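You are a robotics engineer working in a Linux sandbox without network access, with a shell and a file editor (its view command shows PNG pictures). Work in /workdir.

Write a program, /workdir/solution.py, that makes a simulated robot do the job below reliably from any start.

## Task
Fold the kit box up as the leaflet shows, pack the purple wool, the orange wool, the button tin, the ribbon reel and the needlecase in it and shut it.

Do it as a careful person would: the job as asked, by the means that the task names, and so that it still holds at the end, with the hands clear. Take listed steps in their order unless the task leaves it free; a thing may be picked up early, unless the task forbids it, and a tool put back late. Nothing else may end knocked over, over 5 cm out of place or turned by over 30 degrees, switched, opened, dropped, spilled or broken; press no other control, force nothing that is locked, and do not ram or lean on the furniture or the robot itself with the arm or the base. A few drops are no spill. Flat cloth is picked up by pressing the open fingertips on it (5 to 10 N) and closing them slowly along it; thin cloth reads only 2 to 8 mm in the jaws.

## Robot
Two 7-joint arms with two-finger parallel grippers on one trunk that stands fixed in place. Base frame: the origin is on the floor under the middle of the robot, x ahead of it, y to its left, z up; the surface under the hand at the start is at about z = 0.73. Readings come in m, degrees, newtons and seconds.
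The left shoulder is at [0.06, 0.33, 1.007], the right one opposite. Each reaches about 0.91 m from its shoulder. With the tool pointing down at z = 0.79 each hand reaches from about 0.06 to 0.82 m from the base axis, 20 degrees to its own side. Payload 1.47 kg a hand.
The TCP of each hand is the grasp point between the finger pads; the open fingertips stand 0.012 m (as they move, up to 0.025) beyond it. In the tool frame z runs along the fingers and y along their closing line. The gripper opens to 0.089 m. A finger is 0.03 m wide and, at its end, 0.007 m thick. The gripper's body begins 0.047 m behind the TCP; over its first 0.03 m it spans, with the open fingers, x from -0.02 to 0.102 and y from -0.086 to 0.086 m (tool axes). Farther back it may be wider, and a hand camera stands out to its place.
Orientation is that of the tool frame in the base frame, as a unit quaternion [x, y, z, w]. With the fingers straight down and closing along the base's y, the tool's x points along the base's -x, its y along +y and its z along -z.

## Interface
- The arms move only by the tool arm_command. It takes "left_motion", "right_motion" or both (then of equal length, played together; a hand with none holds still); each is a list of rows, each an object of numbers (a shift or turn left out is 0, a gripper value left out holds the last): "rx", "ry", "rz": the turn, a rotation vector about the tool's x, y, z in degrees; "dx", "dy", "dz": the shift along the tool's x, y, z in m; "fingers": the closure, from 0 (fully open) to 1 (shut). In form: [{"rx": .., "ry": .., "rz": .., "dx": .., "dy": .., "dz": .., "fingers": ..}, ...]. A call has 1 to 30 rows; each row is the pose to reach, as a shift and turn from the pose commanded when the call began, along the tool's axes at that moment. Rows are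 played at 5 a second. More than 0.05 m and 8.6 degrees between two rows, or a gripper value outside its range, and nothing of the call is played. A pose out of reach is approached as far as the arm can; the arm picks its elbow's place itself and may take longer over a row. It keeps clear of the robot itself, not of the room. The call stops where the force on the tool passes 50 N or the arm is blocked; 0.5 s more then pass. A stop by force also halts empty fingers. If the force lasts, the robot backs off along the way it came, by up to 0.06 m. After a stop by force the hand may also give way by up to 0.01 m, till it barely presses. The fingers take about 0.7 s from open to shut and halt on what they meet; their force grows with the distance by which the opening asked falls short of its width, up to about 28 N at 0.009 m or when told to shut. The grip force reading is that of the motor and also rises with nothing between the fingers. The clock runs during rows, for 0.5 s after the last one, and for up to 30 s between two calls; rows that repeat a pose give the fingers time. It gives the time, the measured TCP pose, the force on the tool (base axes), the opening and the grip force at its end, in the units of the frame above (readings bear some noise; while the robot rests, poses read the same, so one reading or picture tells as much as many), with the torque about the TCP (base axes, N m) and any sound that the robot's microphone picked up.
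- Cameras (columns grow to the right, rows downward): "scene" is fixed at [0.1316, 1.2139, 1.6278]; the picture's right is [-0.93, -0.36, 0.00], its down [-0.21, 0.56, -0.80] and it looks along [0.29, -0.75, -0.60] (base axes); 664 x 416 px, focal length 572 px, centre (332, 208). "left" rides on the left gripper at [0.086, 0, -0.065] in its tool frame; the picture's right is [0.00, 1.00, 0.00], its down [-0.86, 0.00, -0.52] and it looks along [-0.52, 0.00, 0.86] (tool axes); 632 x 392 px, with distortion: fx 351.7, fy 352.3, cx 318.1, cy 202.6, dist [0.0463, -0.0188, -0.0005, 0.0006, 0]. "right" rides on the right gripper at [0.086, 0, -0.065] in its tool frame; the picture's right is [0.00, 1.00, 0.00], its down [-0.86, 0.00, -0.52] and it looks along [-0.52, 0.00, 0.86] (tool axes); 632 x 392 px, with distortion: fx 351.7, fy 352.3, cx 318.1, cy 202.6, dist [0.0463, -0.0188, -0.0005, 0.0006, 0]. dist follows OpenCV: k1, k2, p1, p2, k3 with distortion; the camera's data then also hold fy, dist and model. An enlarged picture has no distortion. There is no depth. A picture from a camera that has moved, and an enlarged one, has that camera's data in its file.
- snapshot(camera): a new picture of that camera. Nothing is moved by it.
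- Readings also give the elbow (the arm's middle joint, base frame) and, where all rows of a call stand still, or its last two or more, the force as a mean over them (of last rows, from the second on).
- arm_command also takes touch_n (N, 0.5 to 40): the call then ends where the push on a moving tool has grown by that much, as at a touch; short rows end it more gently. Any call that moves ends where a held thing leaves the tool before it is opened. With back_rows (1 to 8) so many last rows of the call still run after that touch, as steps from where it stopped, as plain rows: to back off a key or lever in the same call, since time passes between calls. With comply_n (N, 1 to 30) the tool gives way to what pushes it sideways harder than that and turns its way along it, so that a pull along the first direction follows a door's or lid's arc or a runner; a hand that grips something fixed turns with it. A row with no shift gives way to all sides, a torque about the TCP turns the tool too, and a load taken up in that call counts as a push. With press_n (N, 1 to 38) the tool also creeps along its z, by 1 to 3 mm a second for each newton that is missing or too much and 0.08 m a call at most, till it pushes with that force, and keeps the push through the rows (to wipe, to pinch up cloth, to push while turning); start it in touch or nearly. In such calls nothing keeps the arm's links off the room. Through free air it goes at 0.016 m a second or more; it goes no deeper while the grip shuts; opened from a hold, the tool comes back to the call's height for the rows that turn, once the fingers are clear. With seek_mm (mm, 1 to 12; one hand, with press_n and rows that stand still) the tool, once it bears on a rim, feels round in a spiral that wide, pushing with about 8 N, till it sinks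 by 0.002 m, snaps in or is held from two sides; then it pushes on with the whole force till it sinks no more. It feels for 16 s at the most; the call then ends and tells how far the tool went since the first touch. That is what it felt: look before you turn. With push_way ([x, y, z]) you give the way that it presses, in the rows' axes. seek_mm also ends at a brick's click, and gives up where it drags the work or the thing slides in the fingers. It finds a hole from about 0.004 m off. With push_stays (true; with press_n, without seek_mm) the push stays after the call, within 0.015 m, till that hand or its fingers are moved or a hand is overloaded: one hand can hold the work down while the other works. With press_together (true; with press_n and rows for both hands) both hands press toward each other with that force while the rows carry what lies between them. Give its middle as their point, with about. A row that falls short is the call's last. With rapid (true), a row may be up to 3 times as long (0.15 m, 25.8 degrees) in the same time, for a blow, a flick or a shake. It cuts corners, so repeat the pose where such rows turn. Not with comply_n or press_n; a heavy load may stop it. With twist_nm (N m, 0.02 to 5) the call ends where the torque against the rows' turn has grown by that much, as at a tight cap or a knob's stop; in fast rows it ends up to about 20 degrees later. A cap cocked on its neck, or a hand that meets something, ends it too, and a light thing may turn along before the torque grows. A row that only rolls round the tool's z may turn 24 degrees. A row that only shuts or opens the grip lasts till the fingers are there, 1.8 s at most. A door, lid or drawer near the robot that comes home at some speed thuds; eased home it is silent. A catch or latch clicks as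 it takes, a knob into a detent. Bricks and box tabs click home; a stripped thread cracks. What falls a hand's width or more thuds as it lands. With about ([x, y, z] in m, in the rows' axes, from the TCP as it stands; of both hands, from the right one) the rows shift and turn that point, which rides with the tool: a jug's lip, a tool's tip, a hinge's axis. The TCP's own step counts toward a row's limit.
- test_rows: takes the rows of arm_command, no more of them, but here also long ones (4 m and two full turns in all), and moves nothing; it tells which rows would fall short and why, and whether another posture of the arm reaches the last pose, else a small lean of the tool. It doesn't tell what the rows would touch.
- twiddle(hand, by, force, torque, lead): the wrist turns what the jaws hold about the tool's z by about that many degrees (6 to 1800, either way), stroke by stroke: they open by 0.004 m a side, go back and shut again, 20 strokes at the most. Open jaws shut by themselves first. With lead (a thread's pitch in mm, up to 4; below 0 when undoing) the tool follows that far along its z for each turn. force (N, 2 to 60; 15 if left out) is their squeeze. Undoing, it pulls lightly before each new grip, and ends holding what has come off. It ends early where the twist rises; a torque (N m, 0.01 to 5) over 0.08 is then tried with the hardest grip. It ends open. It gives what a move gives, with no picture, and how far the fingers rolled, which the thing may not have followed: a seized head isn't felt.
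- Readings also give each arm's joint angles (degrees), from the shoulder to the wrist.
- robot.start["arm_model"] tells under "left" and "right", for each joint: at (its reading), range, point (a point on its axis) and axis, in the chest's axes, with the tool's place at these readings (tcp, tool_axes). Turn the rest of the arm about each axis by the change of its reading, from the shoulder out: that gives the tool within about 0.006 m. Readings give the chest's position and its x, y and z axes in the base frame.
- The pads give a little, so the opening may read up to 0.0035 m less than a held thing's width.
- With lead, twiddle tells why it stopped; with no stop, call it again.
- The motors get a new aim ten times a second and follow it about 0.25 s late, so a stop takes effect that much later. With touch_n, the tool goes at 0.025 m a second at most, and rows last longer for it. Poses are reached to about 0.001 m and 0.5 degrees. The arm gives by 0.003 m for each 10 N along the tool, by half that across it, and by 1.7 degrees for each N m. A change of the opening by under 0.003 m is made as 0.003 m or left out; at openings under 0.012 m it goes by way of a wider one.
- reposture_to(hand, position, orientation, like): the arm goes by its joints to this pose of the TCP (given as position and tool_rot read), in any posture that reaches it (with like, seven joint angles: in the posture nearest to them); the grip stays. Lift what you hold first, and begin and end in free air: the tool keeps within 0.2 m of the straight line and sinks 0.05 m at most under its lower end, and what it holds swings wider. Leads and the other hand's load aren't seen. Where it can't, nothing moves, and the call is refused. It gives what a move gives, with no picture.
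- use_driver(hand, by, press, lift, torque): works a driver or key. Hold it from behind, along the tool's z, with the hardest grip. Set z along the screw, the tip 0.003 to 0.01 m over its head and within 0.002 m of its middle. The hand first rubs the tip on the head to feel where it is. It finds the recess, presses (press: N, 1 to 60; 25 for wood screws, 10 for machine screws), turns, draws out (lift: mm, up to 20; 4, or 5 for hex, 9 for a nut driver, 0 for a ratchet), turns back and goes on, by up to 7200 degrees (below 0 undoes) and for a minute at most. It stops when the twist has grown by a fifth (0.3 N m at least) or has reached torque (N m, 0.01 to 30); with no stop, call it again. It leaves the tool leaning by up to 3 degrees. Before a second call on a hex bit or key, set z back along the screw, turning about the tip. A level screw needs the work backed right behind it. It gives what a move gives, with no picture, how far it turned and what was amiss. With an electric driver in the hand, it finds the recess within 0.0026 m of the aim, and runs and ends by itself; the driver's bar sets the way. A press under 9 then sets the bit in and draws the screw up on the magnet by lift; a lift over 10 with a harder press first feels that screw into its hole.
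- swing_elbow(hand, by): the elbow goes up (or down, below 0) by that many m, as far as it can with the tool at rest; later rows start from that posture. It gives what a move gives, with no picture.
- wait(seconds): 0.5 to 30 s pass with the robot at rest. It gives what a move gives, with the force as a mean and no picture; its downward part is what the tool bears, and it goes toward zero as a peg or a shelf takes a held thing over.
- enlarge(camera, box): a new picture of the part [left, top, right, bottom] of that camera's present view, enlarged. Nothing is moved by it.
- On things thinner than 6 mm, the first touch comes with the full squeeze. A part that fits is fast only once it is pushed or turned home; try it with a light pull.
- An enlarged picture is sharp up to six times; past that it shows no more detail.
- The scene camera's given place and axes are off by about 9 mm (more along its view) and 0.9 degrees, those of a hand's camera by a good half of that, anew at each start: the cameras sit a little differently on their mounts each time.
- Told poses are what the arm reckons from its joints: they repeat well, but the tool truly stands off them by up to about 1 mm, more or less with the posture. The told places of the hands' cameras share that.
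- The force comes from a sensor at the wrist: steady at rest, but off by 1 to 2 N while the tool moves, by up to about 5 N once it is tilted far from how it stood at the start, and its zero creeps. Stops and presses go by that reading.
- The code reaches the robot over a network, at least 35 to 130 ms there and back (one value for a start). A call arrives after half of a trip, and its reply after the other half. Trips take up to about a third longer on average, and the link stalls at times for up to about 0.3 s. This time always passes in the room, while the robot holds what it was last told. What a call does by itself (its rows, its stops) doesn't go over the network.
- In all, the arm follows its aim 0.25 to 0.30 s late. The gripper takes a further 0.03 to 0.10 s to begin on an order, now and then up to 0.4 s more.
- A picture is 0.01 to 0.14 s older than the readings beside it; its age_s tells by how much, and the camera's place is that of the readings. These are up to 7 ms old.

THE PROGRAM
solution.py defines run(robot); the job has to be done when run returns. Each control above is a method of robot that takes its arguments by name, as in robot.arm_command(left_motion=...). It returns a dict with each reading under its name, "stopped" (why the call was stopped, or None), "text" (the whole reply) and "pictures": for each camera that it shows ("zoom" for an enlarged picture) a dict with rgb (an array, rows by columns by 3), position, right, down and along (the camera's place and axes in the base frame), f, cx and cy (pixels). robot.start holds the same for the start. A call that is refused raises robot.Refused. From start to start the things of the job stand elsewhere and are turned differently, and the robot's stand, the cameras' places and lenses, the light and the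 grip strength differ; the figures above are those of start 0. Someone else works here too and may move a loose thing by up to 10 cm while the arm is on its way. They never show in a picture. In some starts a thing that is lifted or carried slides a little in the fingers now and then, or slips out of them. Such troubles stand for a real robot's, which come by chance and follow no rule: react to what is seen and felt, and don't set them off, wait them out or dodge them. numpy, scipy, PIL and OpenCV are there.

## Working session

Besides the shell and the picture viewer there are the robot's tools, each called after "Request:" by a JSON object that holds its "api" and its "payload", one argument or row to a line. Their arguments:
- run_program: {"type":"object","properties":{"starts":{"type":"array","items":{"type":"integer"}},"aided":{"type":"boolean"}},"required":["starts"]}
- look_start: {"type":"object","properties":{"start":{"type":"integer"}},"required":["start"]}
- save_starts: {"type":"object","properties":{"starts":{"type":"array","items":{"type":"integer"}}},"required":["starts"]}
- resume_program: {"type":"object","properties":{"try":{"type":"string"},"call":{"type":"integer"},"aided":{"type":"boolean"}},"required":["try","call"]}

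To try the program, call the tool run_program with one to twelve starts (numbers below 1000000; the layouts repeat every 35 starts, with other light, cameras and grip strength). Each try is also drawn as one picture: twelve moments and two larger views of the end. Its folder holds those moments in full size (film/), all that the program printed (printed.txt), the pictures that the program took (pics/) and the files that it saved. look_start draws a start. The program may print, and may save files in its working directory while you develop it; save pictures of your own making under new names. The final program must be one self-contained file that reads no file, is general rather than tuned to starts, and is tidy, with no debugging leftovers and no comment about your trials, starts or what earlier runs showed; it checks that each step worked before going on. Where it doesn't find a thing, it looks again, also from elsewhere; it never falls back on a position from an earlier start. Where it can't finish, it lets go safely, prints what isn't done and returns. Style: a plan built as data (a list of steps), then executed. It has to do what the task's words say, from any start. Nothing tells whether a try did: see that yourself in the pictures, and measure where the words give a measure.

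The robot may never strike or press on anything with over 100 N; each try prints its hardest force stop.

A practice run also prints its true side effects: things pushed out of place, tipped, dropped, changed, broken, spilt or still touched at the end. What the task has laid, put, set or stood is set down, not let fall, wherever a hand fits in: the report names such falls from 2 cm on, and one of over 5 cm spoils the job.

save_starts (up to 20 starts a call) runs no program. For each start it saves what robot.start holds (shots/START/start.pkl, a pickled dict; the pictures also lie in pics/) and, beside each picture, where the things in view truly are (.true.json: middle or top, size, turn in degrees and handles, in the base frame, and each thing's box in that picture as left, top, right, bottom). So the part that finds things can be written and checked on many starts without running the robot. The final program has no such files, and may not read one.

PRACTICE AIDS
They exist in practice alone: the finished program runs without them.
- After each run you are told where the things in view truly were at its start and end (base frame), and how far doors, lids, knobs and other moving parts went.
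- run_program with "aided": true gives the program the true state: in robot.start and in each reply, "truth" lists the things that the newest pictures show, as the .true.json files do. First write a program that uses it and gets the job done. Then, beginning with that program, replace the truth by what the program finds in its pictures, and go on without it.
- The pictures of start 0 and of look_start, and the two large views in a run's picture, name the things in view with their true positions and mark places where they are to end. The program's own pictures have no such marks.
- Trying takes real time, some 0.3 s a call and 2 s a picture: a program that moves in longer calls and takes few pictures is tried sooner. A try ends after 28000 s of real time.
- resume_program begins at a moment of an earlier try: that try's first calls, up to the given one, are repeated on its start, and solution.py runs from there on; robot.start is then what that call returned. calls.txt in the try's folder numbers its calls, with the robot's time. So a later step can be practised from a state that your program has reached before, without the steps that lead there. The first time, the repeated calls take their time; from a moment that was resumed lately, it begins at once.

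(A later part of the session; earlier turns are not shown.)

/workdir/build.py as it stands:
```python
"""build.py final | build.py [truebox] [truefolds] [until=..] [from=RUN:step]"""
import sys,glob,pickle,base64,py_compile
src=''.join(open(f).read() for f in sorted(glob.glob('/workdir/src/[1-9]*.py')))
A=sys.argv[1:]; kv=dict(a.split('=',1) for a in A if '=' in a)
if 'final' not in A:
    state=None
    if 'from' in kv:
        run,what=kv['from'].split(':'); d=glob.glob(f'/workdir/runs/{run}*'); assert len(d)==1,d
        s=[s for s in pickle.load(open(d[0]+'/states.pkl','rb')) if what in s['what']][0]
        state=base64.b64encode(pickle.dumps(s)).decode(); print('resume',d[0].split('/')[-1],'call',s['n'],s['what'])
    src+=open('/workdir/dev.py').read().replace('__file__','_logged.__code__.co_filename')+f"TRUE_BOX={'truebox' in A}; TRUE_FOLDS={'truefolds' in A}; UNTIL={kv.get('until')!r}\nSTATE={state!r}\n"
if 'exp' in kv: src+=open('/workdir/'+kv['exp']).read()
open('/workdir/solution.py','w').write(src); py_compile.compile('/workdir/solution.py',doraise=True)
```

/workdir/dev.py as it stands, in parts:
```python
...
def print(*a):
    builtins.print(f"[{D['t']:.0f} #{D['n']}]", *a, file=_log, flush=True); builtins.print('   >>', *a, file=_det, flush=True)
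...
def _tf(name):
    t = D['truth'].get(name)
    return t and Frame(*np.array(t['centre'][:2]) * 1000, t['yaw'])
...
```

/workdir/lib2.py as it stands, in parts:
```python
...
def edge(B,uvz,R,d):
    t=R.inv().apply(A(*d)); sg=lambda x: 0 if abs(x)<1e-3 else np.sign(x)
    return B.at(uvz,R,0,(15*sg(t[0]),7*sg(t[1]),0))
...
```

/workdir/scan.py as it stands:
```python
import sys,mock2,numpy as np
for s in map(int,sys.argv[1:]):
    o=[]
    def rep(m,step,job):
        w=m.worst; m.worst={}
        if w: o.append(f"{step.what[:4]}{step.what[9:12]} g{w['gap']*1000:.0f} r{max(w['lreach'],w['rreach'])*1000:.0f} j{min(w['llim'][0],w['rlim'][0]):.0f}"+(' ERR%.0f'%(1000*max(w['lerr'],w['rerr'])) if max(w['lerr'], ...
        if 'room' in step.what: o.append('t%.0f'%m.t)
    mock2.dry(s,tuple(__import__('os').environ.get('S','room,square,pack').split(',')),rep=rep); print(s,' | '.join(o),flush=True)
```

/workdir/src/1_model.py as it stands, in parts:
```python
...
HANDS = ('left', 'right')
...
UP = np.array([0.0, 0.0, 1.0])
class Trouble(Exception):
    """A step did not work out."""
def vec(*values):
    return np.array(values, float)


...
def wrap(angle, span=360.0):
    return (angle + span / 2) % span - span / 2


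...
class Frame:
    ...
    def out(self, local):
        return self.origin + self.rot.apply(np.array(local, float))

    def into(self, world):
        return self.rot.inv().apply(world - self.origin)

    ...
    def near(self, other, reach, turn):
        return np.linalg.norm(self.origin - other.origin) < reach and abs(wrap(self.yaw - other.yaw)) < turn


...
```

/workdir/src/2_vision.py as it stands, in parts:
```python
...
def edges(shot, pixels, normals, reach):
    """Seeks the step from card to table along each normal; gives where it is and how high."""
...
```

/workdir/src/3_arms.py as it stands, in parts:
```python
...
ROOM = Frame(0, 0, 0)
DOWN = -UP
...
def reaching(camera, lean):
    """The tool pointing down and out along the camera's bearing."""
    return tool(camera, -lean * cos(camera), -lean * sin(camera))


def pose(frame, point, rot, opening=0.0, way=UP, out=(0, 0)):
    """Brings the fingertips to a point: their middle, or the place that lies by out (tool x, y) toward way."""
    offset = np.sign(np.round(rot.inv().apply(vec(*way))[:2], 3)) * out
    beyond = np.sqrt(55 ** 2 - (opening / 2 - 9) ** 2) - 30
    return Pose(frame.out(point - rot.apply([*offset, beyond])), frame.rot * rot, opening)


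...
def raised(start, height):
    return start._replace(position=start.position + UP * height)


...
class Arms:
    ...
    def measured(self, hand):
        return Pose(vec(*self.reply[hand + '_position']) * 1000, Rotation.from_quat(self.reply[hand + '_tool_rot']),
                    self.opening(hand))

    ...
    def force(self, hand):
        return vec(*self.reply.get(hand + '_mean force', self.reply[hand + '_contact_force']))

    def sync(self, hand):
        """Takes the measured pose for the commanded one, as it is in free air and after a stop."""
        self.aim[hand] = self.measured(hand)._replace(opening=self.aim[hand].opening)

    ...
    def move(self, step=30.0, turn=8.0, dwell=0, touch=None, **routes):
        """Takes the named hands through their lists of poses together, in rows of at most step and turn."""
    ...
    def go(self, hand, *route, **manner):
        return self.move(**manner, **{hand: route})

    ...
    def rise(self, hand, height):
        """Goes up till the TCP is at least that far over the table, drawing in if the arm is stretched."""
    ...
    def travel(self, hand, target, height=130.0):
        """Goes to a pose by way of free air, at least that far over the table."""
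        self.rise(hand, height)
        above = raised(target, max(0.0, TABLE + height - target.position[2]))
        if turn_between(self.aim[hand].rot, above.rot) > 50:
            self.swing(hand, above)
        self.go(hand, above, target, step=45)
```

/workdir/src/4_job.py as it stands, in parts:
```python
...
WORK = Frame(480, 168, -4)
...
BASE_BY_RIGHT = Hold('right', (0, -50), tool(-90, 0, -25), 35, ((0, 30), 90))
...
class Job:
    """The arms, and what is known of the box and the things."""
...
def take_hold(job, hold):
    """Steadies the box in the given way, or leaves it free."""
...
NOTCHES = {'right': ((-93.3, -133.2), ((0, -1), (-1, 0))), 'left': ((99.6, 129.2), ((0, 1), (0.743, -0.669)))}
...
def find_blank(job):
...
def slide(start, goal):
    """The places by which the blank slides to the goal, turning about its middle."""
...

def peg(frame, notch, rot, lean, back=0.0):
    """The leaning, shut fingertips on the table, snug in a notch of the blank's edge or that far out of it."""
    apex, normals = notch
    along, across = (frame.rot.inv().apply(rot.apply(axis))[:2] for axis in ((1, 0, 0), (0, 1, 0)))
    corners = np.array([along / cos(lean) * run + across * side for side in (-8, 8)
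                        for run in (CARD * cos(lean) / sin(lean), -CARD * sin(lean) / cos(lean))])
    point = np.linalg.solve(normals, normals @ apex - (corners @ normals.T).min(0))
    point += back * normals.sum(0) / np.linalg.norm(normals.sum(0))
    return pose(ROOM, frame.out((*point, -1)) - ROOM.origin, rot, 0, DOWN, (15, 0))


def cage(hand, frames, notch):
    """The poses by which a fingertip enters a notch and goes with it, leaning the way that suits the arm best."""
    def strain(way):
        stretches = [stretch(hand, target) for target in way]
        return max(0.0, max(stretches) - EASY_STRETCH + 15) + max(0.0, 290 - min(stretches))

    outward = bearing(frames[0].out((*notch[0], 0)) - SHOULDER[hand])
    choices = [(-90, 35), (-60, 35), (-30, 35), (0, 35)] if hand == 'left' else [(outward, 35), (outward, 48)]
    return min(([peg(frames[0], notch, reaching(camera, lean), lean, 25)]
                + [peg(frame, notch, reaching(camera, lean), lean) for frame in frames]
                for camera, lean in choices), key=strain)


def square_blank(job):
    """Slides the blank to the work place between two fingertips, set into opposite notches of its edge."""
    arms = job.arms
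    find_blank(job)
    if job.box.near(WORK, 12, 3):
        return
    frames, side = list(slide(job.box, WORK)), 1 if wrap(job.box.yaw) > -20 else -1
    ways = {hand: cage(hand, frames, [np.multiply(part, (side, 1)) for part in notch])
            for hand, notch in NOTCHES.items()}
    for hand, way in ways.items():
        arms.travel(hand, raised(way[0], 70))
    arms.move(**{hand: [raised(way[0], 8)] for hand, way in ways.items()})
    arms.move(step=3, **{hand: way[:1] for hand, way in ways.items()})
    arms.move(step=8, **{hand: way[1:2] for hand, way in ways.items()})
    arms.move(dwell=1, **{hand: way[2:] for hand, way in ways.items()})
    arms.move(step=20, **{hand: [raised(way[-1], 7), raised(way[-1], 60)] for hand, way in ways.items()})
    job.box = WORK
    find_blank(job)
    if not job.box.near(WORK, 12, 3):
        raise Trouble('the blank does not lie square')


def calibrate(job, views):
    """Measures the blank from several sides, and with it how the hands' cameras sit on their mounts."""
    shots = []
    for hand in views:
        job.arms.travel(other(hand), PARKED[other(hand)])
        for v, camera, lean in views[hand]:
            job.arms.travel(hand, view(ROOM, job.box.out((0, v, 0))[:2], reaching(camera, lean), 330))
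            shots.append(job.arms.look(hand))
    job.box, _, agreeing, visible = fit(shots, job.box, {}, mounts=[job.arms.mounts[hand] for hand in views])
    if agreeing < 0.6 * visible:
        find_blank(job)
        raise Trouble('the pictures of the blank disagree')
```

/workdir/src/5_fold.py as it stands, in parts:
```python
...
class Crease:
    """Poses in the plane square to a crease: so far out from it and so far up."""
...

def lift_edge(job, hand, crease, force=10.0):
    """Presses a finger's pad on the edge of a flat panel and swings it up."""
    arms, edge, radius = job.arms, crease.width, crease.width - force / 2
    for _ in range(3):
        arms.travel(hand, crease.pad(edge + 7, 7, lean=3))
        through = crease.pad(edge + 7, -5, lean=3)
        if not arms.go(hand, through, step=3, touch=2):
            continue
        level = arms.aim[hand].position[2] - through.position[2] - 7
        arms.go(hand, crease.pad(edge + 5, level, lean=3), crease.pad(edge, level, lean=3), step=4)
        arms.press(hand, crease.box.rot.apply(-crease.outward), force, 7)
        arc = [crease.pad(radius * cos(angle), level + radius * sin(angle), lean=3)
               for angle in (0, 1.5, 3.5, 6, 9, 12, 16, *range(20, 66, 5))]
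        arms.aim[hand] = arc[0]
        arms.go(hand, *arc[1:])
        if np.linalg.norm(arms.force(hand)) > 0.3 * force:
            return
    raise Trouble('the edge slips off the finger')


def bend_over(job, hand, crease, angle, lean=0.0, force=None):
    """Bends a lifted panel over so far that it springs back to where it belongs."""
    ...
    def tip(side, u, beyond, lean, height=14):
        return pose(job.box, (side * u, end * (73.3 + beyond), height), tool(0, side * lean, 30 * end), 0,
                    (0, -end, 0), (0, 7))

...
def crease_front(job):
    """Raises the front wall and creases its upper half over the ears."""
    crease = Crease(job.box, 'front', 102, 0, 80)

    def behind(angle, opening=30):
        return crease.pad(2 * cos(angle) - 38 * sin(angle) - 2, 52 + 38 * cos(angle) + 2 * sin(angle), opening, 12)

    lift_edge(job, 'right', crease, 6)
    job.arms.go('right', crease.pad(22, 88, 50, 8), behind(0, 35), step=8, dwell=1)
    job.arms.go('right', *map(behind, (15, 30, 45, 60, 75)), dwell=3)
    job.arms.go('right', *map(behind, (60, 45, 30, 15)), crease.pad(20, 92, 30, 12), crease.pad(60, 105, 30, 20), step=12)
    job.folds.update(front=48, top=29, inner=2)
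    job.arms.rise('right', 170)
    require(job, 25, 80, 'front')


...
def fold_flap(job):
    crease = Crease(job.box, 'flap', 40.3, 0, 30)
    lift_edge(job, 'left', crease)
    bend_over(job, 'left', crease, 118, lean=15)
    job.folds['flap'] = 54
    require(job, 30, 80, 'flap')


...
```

```bash
cd /workdir; d=$(ls -d runs/* | tail -1); echo $d; cut -c1-150 $d/log.txt;  grep STOP $d/detail.txt | grep -v "as much as" | cut -c1-150
```

```text
runs/055_start8
[138 #92]   fit 476 169 -2.4 err(-0.4 0.1 -0.4) 780 / 850
[151 #97] bisector level 0.3 True [124.1 139.2   2.7] [-0.8 -0.7  1.6]
[162 #103] ear end (exp v=136.2) level 0.2 True [142.5 130.3   2.9] [-0.7 -1.4  2.7]
[173 #109] wing low level 0.1 True [129.6 160.    3.2] [-1.2 -0.8  3.5]
[182 #115] wing mid level 0.3 True [138.9 171.7   1.4] [ 1.5 -0.2 -0.2]
[196 #122] lean35 level 0.1 True [111.  133.8   2.2] [-0.6 -1.   2.4]
```

```bash
cd /workdir; python3 - <<'E'
s=open('src/4_job.py').read()
s=s.replace('''def peg(frame, notch, rot, lean, back=0.0):
    """The leaning, shut fingertips on the table, snug in a notch of the blank's edge or that far out of it."""''','''def peg(frame, notch, rot, lean, slack):
    """The leaning, shut fingertips on the table in a notch of the blank, that far from both its edges."""''')
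s=s.replace('''    point = np.linalg.solve(normals, normals @ apex - (corners @ normals.T).min(0))
    point += back * normals.sum(0) / np.linalg.norm(normals.sum(0))
    return pose(ROOM, frame.out((*point, -1)) - ROOM.origin, rot, 0, DOWN, (15, 0))''','''    point = np.linalg.solve(normals, normals @ apex + slack - (corners @ normals.T).min(0))
    return pose(ROOM, frame.out((*point, 0)) - ROOM.origin, rot, 0, DOWN, (15, 0))''')
s=s.replace('''lean), lean, 25)]
                + [peg(frame, notch, reaching(camera, lean), lean) for frame in frames]''','''lean), lean, 10)]
                + [peg(frame, notch, reaching(camera, lean), lean, 3) for frame in frames]''')
old=s[s.index("def square_blank(job):"):s.index("def calibrate(")]
new='''def slide_blank(job):
    """Slides the blank to the work place between two fingertips, set into opposite notches of its edge."""
    arms, frames, side, ways = job.arms, list(slide(job.box, WORK)), 1 if wrap(job.box.yaw) > -20 else -1, {}
    for hand, notch in NOTCHES.items():
        way = cage(hand, frames, [np.multiply(part, (side, 1)) for part in notch])
        arms.travel(hand, raised(way[0], 9), 100)
        arms.go(hand, raised(way[0], -6), step=3, touch=2)
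        level = min(arms.aim[hand].position[2] - way[0].position[2], 1.0)
        ways[hand] = [raised(target, level - 1.5) for target in way]
    arms.move(step=8, dwell=1, **ways)
    arms.move(step=20, **{hand: [raised(way[-1], 8), raised(way[-1], 60)] for hand, way in ways.items()})
    job.box = WORK


def square_blank(job):
    for _ in range(4):
        find_blank(job)
        if job.box.near(WORK, 12, 3):
            return
        slide_blank(job)
    raise Trouble('the blank does not lie square')


'''
s=s.replace(old,new); open('src/4_job.py','w').write(s)
s=open('src/5_fold.py').read()
s=s.replace("lift_edge(job, 'right', crease, 6)","lift_edge(job, 'right', crease)")
s=s.replace('''def lift_edge(job, hand, crease, force=10.0):''','''def lift_edge(job, hand, crease):''')
s=s.replace("    arms, edge, radius = job.arms, crease.width, crease.width - force / 2\n","    arms, edge, radius, force = job.arms, crease.width, crease.width - 5, 10\n")
s=s.replace('''    crease = Crease(job.box, 'flap', 40.3, 0, 30)
    lift_edge(job, 'left', crease)
    bend_over(job, 'left', crease, 118, lean=15)''','''    lift_edge(job, 'left', Crease(job.box, 'flap', 40.3, 0, 80))
    bend_over(job, 'left', Crease(job.box, 'flap', 40.3, 0, 30), 118, lean=15)''')
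open('src/5_fold.py','w').write(s)
E
python3 build.py truebox truefolds "until=measure the blank at"; S=square python3 scan.py 0 6 30 5 10 | cut -c1-100
```

```text
0 lay lan g185 r484 j24
6 lay lan g110 r621 j23
30 lay lan g190 r591 j27
5 lay lan g130 r618 j0 ERR12
10 lay lan g78 r602 j18
```

Request:
{"api": "run_program", "payload": {
  "starts": [0,6,30],
  "aided": true
}}

```text
start 0: the program ran to its end; ended at 211 s after 135 calls; force stops 0; side effects: none; picture: runs/056_start0/film.png
truly, at the start (base frame, m): kit box middle [0.49, 0.285, 0.731], turned -51.0 degrees; purple wool middle [0.818, -0.112, 0.739], turned 170.0 degrees; kit box inside top [0.492, 0.286, 0.733], turned -51.0 degrees; orange wool middle [0.544, 0.045, 0.739], turned -166.0 degrees; button tin middle [0.778, 0.006, 0.739], turned -100.0 degrees; ribbon reel middle [0.631, 0.019, 0.738], turned 132.0 degrees; needlecase middle [0.426, 0.045, 0.738], turned -86.0 degrees; kit box front wall middle [0.411, 0.221, 0.731], turned to -0.0 degrees (shut 90.0, open 0.0); kit box wall top middle [0.39, 0.204, 0.731], turned to -0.0 degrees (shut 90.0, open 0.0); kit box left front ear middle [0.335, 0.315, 0.731], turned to -0.0 degrees (shut 90.0, open 0.0); kit box inner wall middle [0.368, 0.187, 0.731], turned to -0.0 degrees (shut 90.0, open 0.0); kit box left side middle [0.414, 0.379, 0.731], turned to 0.0 degrees (shut 90.0, open 0.0); kit box right front ear middle [0.486, 0.126, 0.731], turned to -0.0 degrees (shut 90.0, open 0.0); kit box right side middle [0.566, 0.19, 0.731], turned to 0.0 degrees (shut 90.0, open 0.0); kit box back wall middle [0.569, 0.348, 0.731], turned to -0.0 degrees (shut 90.0, open 0.0); kit box left back ear middle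 [0.493, 0.442, 0.731], turned to 0.0 degrees (shut 90.0, open 0.0)
truly, at the end (base frame, m): kit box middle [0.478, 0.167, 0.732], turned -5.0 degrees; purple wool middle [0.818, -0.112, 0.739], turned 170.0 degrees; kit box inside top [0.478, 0.169, 0.733], turned -5.0 degrees; orange wool middle [0.558, -0.1, 0.739], turned -179.0 degrees; button tin middle [0.778, 0.006, 0.739], turned -100.0 degrees; ribbon reel middle [0.659, -0.051, 0.738], turned 125.0 degrees; needlecase middle [0.421, -0.092, 0.738], turned -98.0 degrees; kit box inner wall middle [0.464, 0.011, 0.732], turned to 0.1 degrees (shut 90.0, open 0.0); kit box wall top middle [0.466, 0.038, 0.732], turned to -0.1 degrees (shut 90.0, open 0.0); kit box front wall middle [0.469, 0.066, 0.732], turned to -0.0 degrees (shut 90.0, open 0.0); kit box back wall middle [0.487, 0.268, 0.731], turned to 0.0 degrees (shut 90.0, open 0.0); kit box left back ear middle [0.367, 0.278, 0.732], turned to 0.0 degrees (shut 90.0, open 0.0); kit box left front ear middle [0.348, 0.076, 0.732], turned to 0.0 degrees (shut 90.0, open 0.0); kit box left side middle [0.358, 0.178, 0.732], turned to 0.0 degrees (shut 90.0, open 0.0); kit box right front ear middle [0.589, 0.054, 0.732], turned to 0.0 degrees (shut 90.0, open 0.0); kit box lid middle [0.496, 0.363, 0.731], turned to -0.0 degrees (shut 90.0, open 0.0)
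truly, parts that move: kit box front wall turns from 90 (shut) to 0 (open) degrees: -0 at the start, -0 to -0 on the way, -0 at the end; kit box wall top turns from 90 (shut) to 0 (open) degrees: -0 at the start, -0.1 to -0 on the way, -0.1 at the end; kit box left front ear turns from 90 (shut) to 0 (open) degrees: -0 at the start, -0 to -0 on the way, 0 at the end; kit box inner wall turns from 90 (shut) to 0 (open) degrees: -0 at the start, -0 to 0.1 on the way, 0.1 at the end; kit box left side turns from 90 (shut) to 0 (open) degrees: 0 at the start, 0 to 0 on the way, 0 at the end; kit box right front ear turns from 90 (shut) to 0 (open) degrees: -0 at the start, -0.1 to -0 on the way, 0 at the end; kit box right side turns from 90 (shut) to 0 (open) degrees: 0 at the start, 0 to 0 on the way, 0 at the end; kit box back wall turns from 90 (shut) to 0 (open) degrees: -0 at the start, -0 to -0 on the way, 0 at the end

start 6: the program ran to its end; ended at 170 s after 88 calls; force stops 0; side effects: none; picture: runs/056_start6/film.png
truly, at the start (base frame, m): kit box middle [0.567, 0.165, 0.731], turned 125.0 degrees; purple wool middle [0.823, -0.2, 0.739], turned -36.0 degrees; kit box inside top [0.566, 0.164, 0.733], turned 125.0 degrees; orange wool middle [0.566, -0.246, 0.739], turned 44.0 degrees; button tin middle [0.562, -0.085, 0.739], turned -52.0 degrees; ribbon reel middle [0.705, -0.165, 0.738], turned 30.0 degrees; needlecase middle [0.717, -0.055, 0.738], turned -47.0 degrees; kit box right back ear middle [0.415, 0.205, 0.731], turned to 0.0 degrees (shut 90.0, open 0.0); kit box back wall middle [0.485, 0.106, 0.731], turned to -0.0 degrees (shut 90.0, open 0.0); kit box right lid wing middle [0.34, 0.139, 0.731], turned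 to 0.0 degrees (shut 90.0, open 0.0); kit box lid middle [0.406, 0.051, 0.731], turned to 0.0 degrees (shut 90.0, open 0.0); kit box right side middle [0.497, 0.264, 0.731], turned to 0.0 degrees (shut 90.0, open 0.0); kit box lid flap middle [0.332, -0.002, 0.731], turned to 0.0 degrees (shut 90.0, open 0.0); kit box left back ear middle [0.555, 0.008, 0.731], turned to 0.0 degrees (shut 90.0, open 0.0); kit box left lid wing middle [0.468, -0.041, 0.731], turned to 0.0 degrees (shut 90.0, open 0.0); kit box right front ear middle [0.581, 0.323, 0.731], turned to -0.0 degrees (shut 90.0, open 0.0)
truly, at the end (base frame, m): kit box middle [0.475, 0.167, 0.732], turned -2.0 degrees; purple wool middle [0.823, -0.2, 0.739], turned -36.0 degrees; kit box inside top [0.475, 0.169, 0.733], turned -2.0 degrees; orange wool middle [0.566, -0.246, 0.739], turned 44.0 degrees; button tin middle [0.563, -0.108, 0.739], turned -54.0 degrees; ribbon reel middle [0.705, -0.165, 0.738], turned 30.0 degrees; needlecase middle [0.717, -0.055, 0.738], turned -47.0 degrees; kit box inner wall middle [0.47, 0.011, 0.732], turned to -0.0 degrees (shut 90.0, open 0.0); kit box wall top middle [0.471, 0.038, 0.732], turned to -0.0 degrees (shut 90.0, open 0.0); kit box front wall middle [0.472, 0.066, 0.732], turned to 0.1 degrees (shut 90.0, open 0.0); kit box back wall middle [0.478, 0.269, 0.732], turned to -0.1 degrees (shut 90.0, open 0.0); kit box left front ear middle [0.351, 0.069, 0.732], turned to 0.0 degrees (shut 90.0, open 0.0); kit box left back ear middle [0.357, 0.272, 0.732], turned to 0.0 degrees (shut 90.0, open 0.0); kit box left side middle [0.354, 0.171, 0.732], turned to 0.0 degrees (shut 90.0, open 0.0); kit box lid middle [0.481, 0.364, 0.732], turned to 0.1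 degrees (shut 90.0, open 0.0); kit box left lid wing middle [0.371, 0.371, 0.732], turned to 0.0 degrees (shut 90.0, open 0.0)
truly, parts that move: kit box right back ear turns from 90 (shut) to 0 (open) degrees: 0 at the start, -0.3 to 0 on the way, -0.1 at the end; kit box back wall turns from 90 (shut) to 0 (open) degrees: -0 at the start, -0.2 to -0 on the way, -0.1 at the end; kit box right lid wing turns from 90 (shut) to 0 (open) degrees: 0 at the start, 0 to 0 on the way, 0 at the end; kit box lid turns from 90 (shut) to 0 (open) degrees: 0 at the start, 0 to 0.1 on the way, 0.1 at the end; kit box right side turns from 90 (shut) to 0 (open) degrees: 0 at the start, -0.2 to 0 on the way, -0 at the end; kit box lid flap turns from 90 (shut) to 0 (open) degrees: 0 at the start, 0 to 0 on the way, 0 at the end; kit box left back ear turns from 90 (shut) to 0 (open) degrees: 0 at the start, 0 to 0 on the way, 0 at the end; kit box left lid wing turns from 90 (shut) to 0 (open) degrees: 0 at the start, 0 to 0 on the way, 0 at the end

start 30: the program ran to its end; ended at 458 s after 249 calls; force stops 0; side effects: none; picture: runs/056_start30/film.png
truly, at the start (base frame, m): kit box middle [0.628, 0.341, 0.731], turned 18.0 degrees; purple wool middle [0.495, 0.123, 0.739], turned 26.0 degrees; kit box inside top [0.628, 0.342, 0.733], turned 18.0 degrees; orange wool middle [0.67, 0.028, 0.739], turned 109.0 degrees; button tin middle [0.538, -0.004, 0.739], turned 9.0 degrees; ribbon reel middle [0.785, 0.03, 0.738], turned -176.0 degrees; needlecase middle [0.702, -0.064, 0.738], turned 65.0 degrees; kit box left side middle [0.513, 0.304, 0.731], turned to 0.0 degrees (shut 90.0, open 0.0); kit box left back ear middle [0.482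, 0.4, 0.731], turned to 0.0 degrees (shut 90.0, open 0.0); kit box left front ear middle [0.544, 0.206, 0.731], turned to -0.0 degrees (shut 90.0, open 0.0); kit box back wall middle [0.597, 0.437, 0.731], turned to -0.0 degrees (shut 90.0, open 0.0); kit box left lid wing middle [0.462, 0.498, 0.731], turned to 0.0 degrees (shut 90.0, open 0.0); kit box front wall middle [0.659, 0.244, 0.731], turned to -0.0 degrees (shut 90.0, open 0.0); kit box wall top middle [0.668, 0.218, 0.731], turned to -0.0 degrees (shut 90.0, open 0.0); kit box lid middle [0.568, 0.529, 0.731], turned to 0.0 degrees (shut 90.0, open 0.0); kit box inner wall middle [0.676, 0.192, 0.731], turned to -0.0 degrees (shut 90.0, open 0.0)
truly, at the end (base frame, m): kit box middle [0.49, 0.166, 0.731], turned -3.0 degrees; purple wool middle [0.36, -0.09, 0.739], turned 18.0 degrees; kit box inside top [0.49, 0.168, 0.733], turned -3.0 degrees; orange wool middle [0.45, -0.1, 0.739], turned 109.0 degrees; button tin middle [0.538, -0.101, 0.739], turned 0.0 degrees; ribbon reel middle [0.785, 0.03, 0.738], turned -176.0 degrees; needlecase middle [0.702, -0.064, 0.738], turned 65.0 degrees; kit box right back ear middle [0.616, 0.261, 0.732], turned to 0.0 degrees (shut 90.0, open 0.0); kit box left front ear middle [0.365, 0.069, 0.732], turned to 0.0 degrees (shut 90.0, open 0.0); kit box right lid wing middle [0.61, 0.361, 0.732], turned to 0.0 degrees (shut 90.0, open 0.0); kit box back wall middle [0.495, 0.267, 0.731], turned to -0.0 degrees (shut 90.0, open 0.0); kit box wall top middle [0.485, 0.037, 0.732], turned to -0.0 degrees (shut 90.0, open 0.0); kit box inner wall middle [0.484, 0.009, 0.732], turned to -0.0 degrees (shut 90.0, open 0.0); kit box lid middle [0.499, 0.363, 0.731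], turned to 0.0 degrees (shut 90.0, open 0.0); kit box front wall middle [0.486, 0.065, 0.732], turned to 0.0 degrees (shut 90.0, open 0.0); kit box right side middle [0.611, 0.161, 0.732], turned to 0.0 degrees (shut 90.0, open 0.0)
truly, parts that move: kit box left side turns from 90 (shut) to 0 (open) degrees: 0 at the start, -0.1 to 0 on the way, 0 at the end; kit box left back ear turns from 90 (shut) to 0 (open) degrees: 0 at the start, 0 to 0.1 on the way, 0.1 at the end; kit box left front ear turns from 90 (shut) to 0 (open) degrees: -0 at the start, -0.1 to -0 on the way, 0 at the end; kit box back wall turns from 90 (shut) to 0 (open) degrees: -0 at the start, -0 to -0 on the way, -0 at the end; kit box left lid wing turns from 90 (shut) to 0 (open) degrees: 0 at the start, 0 to 0 on the way, 0 at the end; kit box front wall turns from 90 (shut) to 0 (open) degrees: -0 at the start, -0 to -0 on the way, 0 at the end; kit box wall top turns from 90 (shut) to 0 (open) degrees: -0 at the start, -0 to -0 on the way, -0 at the end; kit box lid turns from 90 (shut) to 0 (open) degrees: 0 at the start, 0 to 0 on the way, 0 at the end
```

```bash
cd /workdir; for d in runs/056*; do echo $d; sed -n '/== lay/,$p' $d/log.txt | cut -c1-120 | grep -v "end "; grep "slide_blank" $d/detail.txt | grep -v "travel\|swing" | cut -c1-130; done
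```

```text
runs/056_start0
[111 #85] == lay the blank square (cpu 4)
[117 #89]   fit 491 285 -51.2 err(0.8 0.6 -0.2) 1305 / 1380
[153 #105]   fit 447 166 -23.4 err(0.5 0.8 -0.4) 1465 / 1535
[182 #120]   fit 474 165 -8.1 err(0.1 -0.1 -0.1) 1480 / 1550
[210 #135]   fit 478 167 -5.2 err(0.1 0.1 -0.2) 1485 / 1555
#92 123.0 slide_blank:864<square_blank:877 w0.0 STOP row 5 (right hand): the force on the tool changed by as much as 
#95 130.6 slide_blank:864<square_blank:877 L(-0 -1 -0) w0.0 STOP row 5 (left hand): the force on the tool changed by as much as w
#96 137.2 slide_blank:867<square_blank:877 L(-1 3 8) w0.0 R(-2 -1 4) w0.0 KIT[462 208 2 y-33 t0]
#97 141.2 slide_blank:867<square_blank:877 L(-1 3 9) w0.0 R(-1 -2 3) w0.0 KIT[447 166 2 y-24 t0]
#98 142.6 slide_blank:868<square_blank:877 L(-0 -1 -1) w0.0 w0.0
#108 159.7 slide_blank:864<square_blank:877 w0.0 STOP row 5 (right hand): the force on the tool changed by as much as 
#111 165.9 slide_blank:864<square_blank:877 L(-1 -1 0) w0.0 STOP row 5 (left hand): the force on the tool changed by as much as w
#112 170.3 slide_blank:867<square_blank:877 L(-3 3 6) w0.0 R(-2 -2 6) w0.0 KIT[474 165 2 y-8 t0]
#113 171.8 slide_blank:868<square_blank:877 L(-1 -1 -1) w0.0 w0.0
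#123 188.8 slide_blank:864<square_blank:877 R(-1 -0 1) w0.0 STOP row 5 (right hand): the force on the tool changed by as much as 
#126 195.4 slide_blank:864<square_blank:877 L(-1 -1 -0) w0.0 STOP row 5 (left hand): the force on the tool changed by as much as w
#127 197.8 slide_blank:867<square_blank:877 L(-0 -3 4) w0.0 R(-2 0 3) w0.0 KIT[479 166 2 y-6 t0]
#128 199.2 slide_blank:868<square_blank:877 L(-0 -1 -1) w0.0 w0.0
runs/056_start30
[91 #61] == lay the blank square (cpu 3)
[97 #65]   fit 630 342 17.9 err(2.0 0.0 -0.1) 1470 / 1540
[136 #81]   fit 522 157 6.6 err(1.6 0.7 -0.4) 1620 / 1720
[167 #96]   fit 499 166 -1.3 err(2.1 0.4 -0.3) 1530 / 1600
[196 #111]   fit 497 166 -1.9 err(1.5 0.5 0.1) 1535 / 1605
[214 #119] lay the blank square: the blank does not lie square
[230 #128]   fit 495 167 -2.2 err(2.2 1.0 -0.2) 1525 / 1595
[259 #143]   fit 494 167 -2.4 err(2.3 0.8 -0.4) 1540 / 1610
[288 #158]   fit 494 166 -2.4 err(2.1 0.5 -0.4) 1525 / 1595
[318 #173]   fit 494 166 -2.4 err(2.3 0.5 -0.4) 1490 / 1565
[335 #181] lay the blank square: the blank does not lie square
[351 #190]   fit 494 166 -2.5 err(2.0 0.5 0.5) 1505 / 1575
[379 #205]   fit 492 166 -2.5 err(1.5 -0.3 0.5) 1525 / 1595
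[407 #220]   fit 493 165 -2.5 err(1.6 -0.5 0.5) 1490 / 1560
[434 #235]   fit 492 166 -2.5 err(2.3 0.2 0.5) 1475 / 1550
[451 #243] lay the blank square: the blank does not lie square
[458 #247] Not done: lay the blank square; measure the blank at the work place; raise the side walls; turn in the front 
#68 103.8 slide_blank:864<square_blank:877 w0.0 STOP row 5 (right hand): the force on the tool changed by as much as 
#71 109.7 slide_blank:864<square_blank:877 w0.0 STOP row 5 (left hand): the force on the tool changed by as much as w
#72 116.3 slide_blank:867<square_blank:877 L(2 1 6) w0.0 R(2 2 3) w0.0 KIT[568 244 1 y12 t0]
#73 122.8 slide_blank:867<square_blank:877 L(-1 2 6) w0.0 w0.0 KIT[522 157 1 y7 t0]
#74 124.3 slide_blank:868<square_blank:877 w0.0 w0.0
#84 142.9 slide_blank:864<square_blank:877 w0.0 STOP row 5 (right hand): the force on the tool changed by as much as 
#87 149.1 slide_blank:864<square_blank:877 w0.0 STOP row 5 (left hand): the force on the tool changed by as much as w
#88 152.9 slide_blank:867<square_blank:877 L(-1 2 5) w0.0 R(2 -1 5) w0.0 KIT[498 166 2 y-1 t0]
#89 154.5 slide_blank:868<square_blank:877 w0.0 w0.0
#99 173.8 slide_blank:864<square_blank:877 w0.0 STOP row 5 (right hand): the force on the tool changed by as much as 
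#102 180.8 slide_blank:864<square_blank:877 w0.0 STOP row 5 (left hand): the force on the tool changed by as much as w
#103 183.4 slide_blank:867<square_blank:877 L(1 1 3) w0.0 R(2 -1 5) w0.0 KIT[496 166 2 y-2 t0]
#104 184.8 slide_blank:868<square_blank:877 w0.0 w0.0
#114 202.7 slide_blank:864<square_blank:877 w0.0 STOP row 5 (right hand): the force on the tool changed by as much as 
#117 209.6 slide_blank:864<square_blank:877 w0.0 STOP row 5 (left hand): the force on the tool changed by as much as w
#118 212.1 slide_blank:867<square_blank:877 L(2 1 4) w0.0 R(2 0 4) w0.0 KIT[494 167 2 y-2 t0]
#119 213.5 slide_blank:868<square_blank:877 w0.0 w0.0
#131 237.1 slide_blank:864<square_blank:877 w0.0 STOP row 5 (right hand): the force on the tool changed by as much as 
#134 244.9 slide_blank:864<square_blank:877 w0.0 STOP row 5 (left hand): the force on the tool changed by as much as w
#135 247.2 slide_blank:867<square_blank:877 L(1 0 2) w0.0 R(2 -0 5) w0.0 KIT[492 166 2 y-2 t0]
#136 248.7 slide_blank:868<square_blank:877 w0.0 w0.0
#146 265.6 slide_blank:864<square_blank:877 w0.0 STOP row 5 (right hand): the force on the tool changed by as much as 
#149 273.4 slide_blank:864<square_blank:877 w0.0 STOP row 5 (left hand): the force on the tool changed by as much as w
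#150 275.6 slide_blank:867<square_blank:877 L(1 0 2) w0.0 R(3 0 4) w0.0
#151 277.2 slide_blank:868<square_blank:877 w0.0 w0.0
#161 294.3 slide_blank:864<square_blank:877 w0.0 STOP row 5 (right hand): the force on the tool changed by as much as 
#164 302.8 slide_blank:864<square_blank:877 w0.0 STOP row 5 (left hand): the force on the tool changed by as much as w
#165 305.1 slide_blank:867<square_blank:877 L(1 0 3) w0.0 R(3 -0 4) w0.0
#166 306.7 slide_blank:868<square_blank:877 w0.0 w0.0
#176 324.1 slide_blank:864<square_blank:877 L(-1 -1 -0) w0.0 STOP row 5 (right hand): the force on the tool changed by as much as 
#179 331.4 slide_blank:864<square_blank:877 w0.0 STOP row 5 (left hand): the force on the tool changed by as much as w
#180 333.6 slide_blank:867<square_blank:877 L(1 -0 3) w0.0 R(2 0 4) w0.0
#181 335.2 slide_blank:868<square_blank:877 w0.0 w0.0
#193 359.0 slide_blank:864<square_blank:877 w0.0 STOP row 5 (right hand): the force on the tool changed by as much as 
#196 365.0 slide_blank:864<square_blank:877 w0.0 STOP row 5 (left hand): the force on the tool changed by as much as w
#197 367.4 slide_blank:867<square_blank:877 L(1 -1 2) w0.0 R(2 -1 5) w0.0
#198 368.9 slide_blank:868<square_blank:877 w0.0 w0.0
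#208 385.7 slide_blank:864<square_blank:877 w0.0 STOP row 5 (right hand): the force on the tool changed by as much as 
#211 392.6 slide_blank:864<square_blank:877 w0.0 STOP row 5 (left hand): the force on the tool changed by as much as w
#212 394.8 slide_blank:867<square_blank:877 L(1 -0 2) w0.0 R(2 -0 3) w0.0
#213 396.2 slide_blank:868<square_blank:877 L(-1 -1 -0) w0.0 w0.0
#223 413.2 slide_blank:864<square_blank:877 w0.0 STOP row 5 (right hand): the force on the tool changed by as much as 
#226 419.4 slide_blank:864<square_blank:877 w0.0 STOP row 5 (left hand): the force on the tool changed by as much as w
#227 421.6 slide_blank:867<square_blank:877 L(1 -0 3) w0.0 R(2 0 3) w0.0
#228 423.2 slide_blank:868<square_blank:877 w0.0 w0.0 KIT[490 166 1 y-3 t0]
#238 440.5 slide_blank:864<square_blank:877 R(0 1 1) w0.0 STOP row 5 (right hand): the force on the tool changed by as much as 
#241 446.9 slide_blank:864<square_blank:877 w0.0 STOP row 5 (left hand): the force on the tool changed by as much as w
#242 449.2 slide_blank:867<square_blank:877 L(1 -0 3) w0.0 R(2 0 4) w0.0
#243 450.6 slide_blank:868<square_blank:877 w0.0 w0.0
runs/056_start6
[51 #35] == lay the blank square (cpu 2)
[58 #39]   fit 567 163 125.3 err(-1.8 1.0 0.3) 1300 / 1350
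[106 #57]   fit 460 194 46.3 err(-0.0 -0.8 0.3) 1510 / 1620
[142 #73]   fit 475 167 -0.7 err(0.4 0.2 0.3) 1475 / 1545
[170 #88]   fit 476 167 -1.8 err(0.8 -0.1 0.2) 1475 / 1545
#42 64.5 slide_blank:864<square_blank:877 w0.0 STOP row 5 (right hand): the force on the tool changed by as much as 
#45 71.7 slide_blank:864<square_blank:877 w0.0 STOP row 5 (left hand): the force on the tool changed by as much as w
#46 78.3 slide_blank:867<square_blank:877 L(-1 4 8) w0.0 R(1 -1 3) w0.0 KIT[565 174 1 y90 t0]
#47 84.9 slide_blank:867<square_blank:877 L(2 5 10) w0.0 R(-1 -1 3) w0.0 KIT[498 180 2 y58 t0]
#48 91.5 slide_blank:867<square_blank:877 L(4 -0 6) w0.0 R(-2 1 5) w0.0 KIT[459 195 2 y46 t0]
#49 92.8 slide_blank:867<square_blank:877 L(4 -0 7) w0.0 R(-2 0 4) w0.0
#50 94.2 slide_blank:868<square_blank:877 w0.0 w0.0
#60 112.9 slide_blank:864<square_blank:877 w0.0 STOP row 5 (right hand): the force on the tool changed by as much as 
#63 119.7 slide_blank:864<square_blank:877 w0.0 R(-1 1 0) STOP row 5 (left hand): the force on the tool changed by as much as w
#64 126.3 slide_blank:867<square_blank:877 L(2 3 6) w0.0 R(-1 -2 5) w0.0 KIT[490 168 2 y12 t0]
#65 129.0 slide_blank:867<square_blank:877 L(2 3 6) w0.0 R(-2 -2 6) w0.0 KIT[476 168 2 y0 t0]
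#66 130.4 slide_blank:868<square_blank:877 w0.0 R(-1 1 -0) w0.0
#76 148.4 slide_blank:864<square_blank:877 R(-1 -0 0) w0.0 STOP row 5 (right hand): the force on the tool changed by as much as 
#79 155.5 slide_blank:864<square_blank:877 w0.0 STOP row 5 (left hand): the force on the tool changed by as much as w
#80 157.8 slide_blank:867<square_blank:877 L(-2 1 5) w0.0 R(-0 -0 2) w0.0 KIT[475 167 2 y-2 t0]
#81 159.2 slide_blank:868<square_blank:877 w0.0 w0.0
```

```bash
cd /workdir; cat > x.py <<'E'
def run(robot):
    job = Job(robot); arms = job.arms; hand = 'left'
    take_hold(job, BASE_BY_RIGHT); B = _tf('kit box')
    def probe(camera, lean, ahead):
        rot = reaching(camera + B.yaw, lean); e, n = vec(0, 307.5, 0), vec(0, 1, 0)
        at = lambda d, z: pose(ROOM, B.out(e + n * d + UP * z) - ROOM.origin, rot, 0, DOWN, (15, 0))
        arms.travel(hand, at(ahead + 8, 10), 80)
        arms.go(hand, at(ahead + 8, -7), step=3, touch=2)
        z = arms.aim[hand].position[2] - at(0, 0).position[2]; out = ''
        for d in (4, -1, -3, -5, -8):
            arms.go(hand, at(ahead + d, z - 1.5), step=4)
            f = B.rot.inv().apply(arms.force(hand)); p = B.rot.inv().apply(arms.measured(hand).position - at(ahead, z).position)
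            out += ' | %d: v%.1f z%.1f F%.0f,%.0f' % (d, p[1], p[2], f[1], f[2])
        print(camera, lean, out)
        arms.go(hand, at(ahead + 5, 15)); arms.sync(hand)
    for case in ((-90, 0, 15), (-45, 0, 15.5), (0, 0, 7), (-90, 35, 4), (-45, 35, 8), (0, 35, 7), (45, 35, 6.5), (90, 30, 2), (-90, 48, 3), (-45, 48, 7), (0, 48, 7), (0, 12, 7)):
        try: probe(*case)
        except Trouble as t: print(case, t); arms.sync(hand); arms.rise(hand, 100)
E
python3 build.py truebox "from=049_start8:raise the side" exp=x.py
```

```text
resume 049_start8 call 85 raise the side walls
```

Request:
{"api": "resume_program", "payload": {
  "try": "049_start8",
  "call": 85,
  "aided": true
}}

```text
start 8: the program ran to its end; ended at 263 s after 117 calls; force stops 0; side effects: kit box is still touched; picture: runs/057_start8/film.png
truly, at the start (base frame, m): kit box middle [0.447, 0.132, 0.731], turned 24.0 degrees; purple wool middle [0.614, -0.101, 0.739], turned 137.0 degrees; kit box inside top [0.446, 0.134, 0.733], turned 24.0 degrees; orange wool middle [0.764, -0.165, 0.739], turned -13.0 degrees; button tin middle [0.55, -0.238, 0.739], turned 137.0 degrees; ribbon reel middle [0.687, -0.264, 0.738], turned 145.0 degrees; needlecase middle [0.83, -0.079, 0.738], turned 155.0 degrees; kit box front wall middle [0.488, 0.039, 0.731], turned to -0.0 degrees (shut 90.0, open 0.0); kit box wall top middle [0.499, 0.014, 0.731], turned to -0.0 degrees (shut 90.0, open 0.0); kit box left side middle [0.336, 0.083, 0.731], turned to 0.0 degrees (shut 90.0, open 0.0); kit box back wall middle [0.406, 0.225, 0.731], turned to -0.0 degrees (shut 90.0, open 0.0); kit box right side middle [0.558, 0.181, 0.731], turned to 0.0 degrees (shut 90.0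, open 0.0); kit box inner wall middle [0.51, -0.011, 0.731], turned to -0.0 degrees (shut 90.0, open 0.0); kit box left front ear middle [0.377, -0.01, 0.731], turned to -0.0 degrees (shut 90.0, open 0.0); kit box right front ear middle [0.599, 0.087, 0.731], turned to -0.0 degrees (shut 90.0, open 0.0); kit box left back ear middle [0.296, 0.176, 0.731], turned to 0.0 degrees (shut 90.0, open 0.0)
truly, at the end (base frame, m): kit box middle [0.476, 0.168, 0.731], turned -2.0 degrees; purple wool middle [0.614, -0.101, 0.739], turned 137.0 degrees; kit box inside top [0.476, 0.17, 0.733], turned -2.0 degrees; orange wool middle [0.764, -0.165, 0.739], turned -13.0 degrees; ribbon reel middle [0.687, -0.264, 0.738], turned 145.0 degrees; needlecase middle [0.83, -0.079, 0.738], turned 155.0 degrees; kit box lid flap middle [0.488, 0.457, 0.731], turned to -0.0 degrees (shut 90.0, open 0.0); kit box front wall middle [0.472, 0.067, 0.732], turned to 0.1 degrees (shut 90.0, open 0.0); kit box wall top middle [0.471, 0.039, 0.732], turned to -0.2 degrees (shut 90.0, open 0.0); kit box inner wall middle [0.47, 0.012, 0.732], turned to 0.3 degrees (shut 90.0, open 0.0); kit box lid middle [0.484, 0.365, 0.732], turned to -0.0 degrees (shut 90.0, open 0.0); kit box left side middle [0.355, 0.173, 0.732], turned to 0.1 degrees (shut 90.0, open 0.0); kit box right side middle [0.597, 0.163, 0.731], turned to 0.0 degrees (shut 90.0, open 0.0); kit box left front ear middle [0.351, 0.071, 0.732], turned to 0.0 degrees (shut 90.0, open 0.0); kit box right front ear middle [0.593, 0.061, 0.732], turned to 0.1 degrees (shut 90.0, open 0.0); kit box back wall middle [0.48, 0.269, 0.731], turned to 0.0 degrees (shut 90.0, open 0.0)
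truly, parts that move: kit box front wall turns from 90 (shut) to 0 (open) degrees: -0 at the start, -0 to 0.1 on the way, 0.1 at the end; kit box wall top turns from 90 (shut) to 0 (open) degrees: -0 at the start, -0.2 to -0 on the way, -0.2 at the end; kit box left side turns from 90 (shut) to 0 (open) degrees: 0 at the start, 0 to 0.1 on the way, 0.1 at the end; kit box back wall turns from 90 (shut) to 0 (open) degrees: -0 at the start, -0 to -0 on the way, 0 at the end; kit box right side turns from 90 (shut) to 0 (open) degrees: 0 at the start, 0 to 0 on the way, 0 at the end; kit box inner wall turns from 90 (shut) to 0 (open) degrees: -0 at the start, -0 to 0.3 on the way, 0.3 at the end; kit box left front ear turns from 90 (shut) to 0 (open) degrees: -0 at the start, -0 to -0 on the way, 0 at the end; kit box right front ear turns from 90 (shut) to 0 (open) degrees: -0 at the start, -0 to 0.1 on the way, 0.1 at the end
```

```bash
cd /workdir; d=$(ls -d runs/* | tail -1); echo $d; cut -c1-190 $d/log.txt;  grep STOP $d/detail.txt | grep -v "as much as" | cut -c1-150
```

```text
runs/057_start8
[137 #92]   fit 476 169 -2.3 err(0.3 0.5 -0.3) 785 / 855
[148 #100] -90 0  | 4: v5.4 z-0.3 F2,4 | -1: v1.7 z-0.3 F5,5 | -3: v1.6 z-0.2 F8,4 | -5: v1.5 z-0.2 F10,4 | -8: v1.3 z-0.1 F13,4
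[158 #109] -45 0  | 4: v5.7 z-0.3 F2,4 | -1: v1.2 z0.1 F3,3 | -3: v0.7 z0.1 F5,3 | -5: v0.0 z0.1 F6,3 | -8: v-0.9 z0.1 F10,2
[168 #118] 0 0  | 4: v6.2 z0.0 F2,4 | -1: v1.2 z0.1 F2,3 | -3: v0.8 z0.2 F5,3 | -5: v0.3 z-0.1 F7,2 | -8: v-0.2 z0.0 F10,2
[180 #128] -90 35  | 4: v6.1 z-0.3 F2,4 | -1: v1.8 z-0.4 F4,4 | -3: v1.4 z-0.3 F6,4 | -5: v0.8 z0.3 F8,4 | -8: v-0.8 z1.2 F9,5
[190 #137] -45 35  | 4: v5.8 z0.2 F2,4 | -1: v0.1 z-0.1 F1,4 | -3: v-0.8 z0.0 F3,4 | -5: v-1.3 z0.2 F5,4 | -8: v-2.3 z0.0 F7,4
[200 #146] 0 35  | 4: v5.6 z0.0 F2,4 | -1: v0.7 z0.1 F3,4 | -3: v0.5 z0.1 F5,4 | -5: v0.2 z0.1 F7,5 | -8: v-0.1 z-0.2 F9,5
[210 #155] 45 35  | 4: v6.5 z0.0 F2,4 | -1: v1.0 z0.0 F2,4 | -3: v0.7 z0.0 F4,5 | -5: v0.2 z-0.1 F6,5 | -8: v-0.5 z0.1 F8,4
[220 #164] 90 30  | 4: v6.2 z-0.4 F2,4 | -1: v1.4 z-0.4 F3,4 | -3: v1.2 z-0.4 F6,4 | -5: v1.1 z-0.4 F7,4 | -8: v0.7 z-0.4 F12,5
[234 #174] -90 48  | 4: v5.8 z-0.1 F2,3 | -1: v1.0 z0.0 F4,4 | -3: v0.8 z0.0 F6,4 | -5: v0.7 z0.0 F7,4 | -8: v0.2 z0.2 F11,4
[243 #183] -45 48  | 4: v5.4 z0.0 F1,3 | -1: v0.3 z-0.3 F1,3 | -3: v-0.6 z-0.2 F3,4 | -5: v-1.1 z-0.2 F5,4 | -8: v-1.8 z-0.2 F7,3
[253 #192] 0 48  | 4: v6.4 z-0.1 F2,4 | -1: v0.7 z-0.1 F2,5 | -3: v0.4 z-0.2 F4,5 | -5: v0.1 z0.0 F5,5 | -8: v-0.3 z0.1 F9,6
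[262 #201] 0 12  | 4: v5.7 z-0.3 F1,3 | -1: v0.9 z-0.3 F2,4 | -3: v0.4 z-0.3 F3,4 | -5: v0.1 z-0.1 F6,4 | -8: v-0.4 z-0.1 F9,4
```

```bash
cd /workdir; cat > x.py <<'E'
def run(robot):
    job = Job(robot)
    arms, frames, side, ways = job.arms, list(slide(job.box, WORK)), 1 if wrap(job.box.yaw) > -20 else -1, {}
    for hand, notch in NOTCHES.items():
        way = cage(hand, frames, [np.multiply(part, (side, 1)) for part in notch])
        arms.travel(hand, raised(way[0], 9), 100)
        arms.go(hand, raised(way[0], -6), step=3, touch=2)
        level = min(arms.aim[hand].position[2] - way[0].position[2], 1.0)
        ways[hand] = [raised(target, level - 1.5) for target in way]
    for k in range(16):
        arms.move(step=8, **{hand: way[k:k + 1] for hand, way in ways.items()})
        B = _tf('kit box'); out = '%d yaw %.0f/%.0f' % (k, B.yaw, frames[max(k - 1, 0)].yaw)
        for h in HANDS:
            m = arms.measured(h); tip = B.into(m.position + m.rot.apply([-15, 0, 24.3]))
            out += ' %s %s F%s' % (h[0], tip.round(1), B.rot.inv().apply(arms.force(h)).round())
        print(out)
E
python3 build.py truebox "from=056_start6:lay the" exp=x.py
```

```text
resume 056_start6 call 35 lay the blank square
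```

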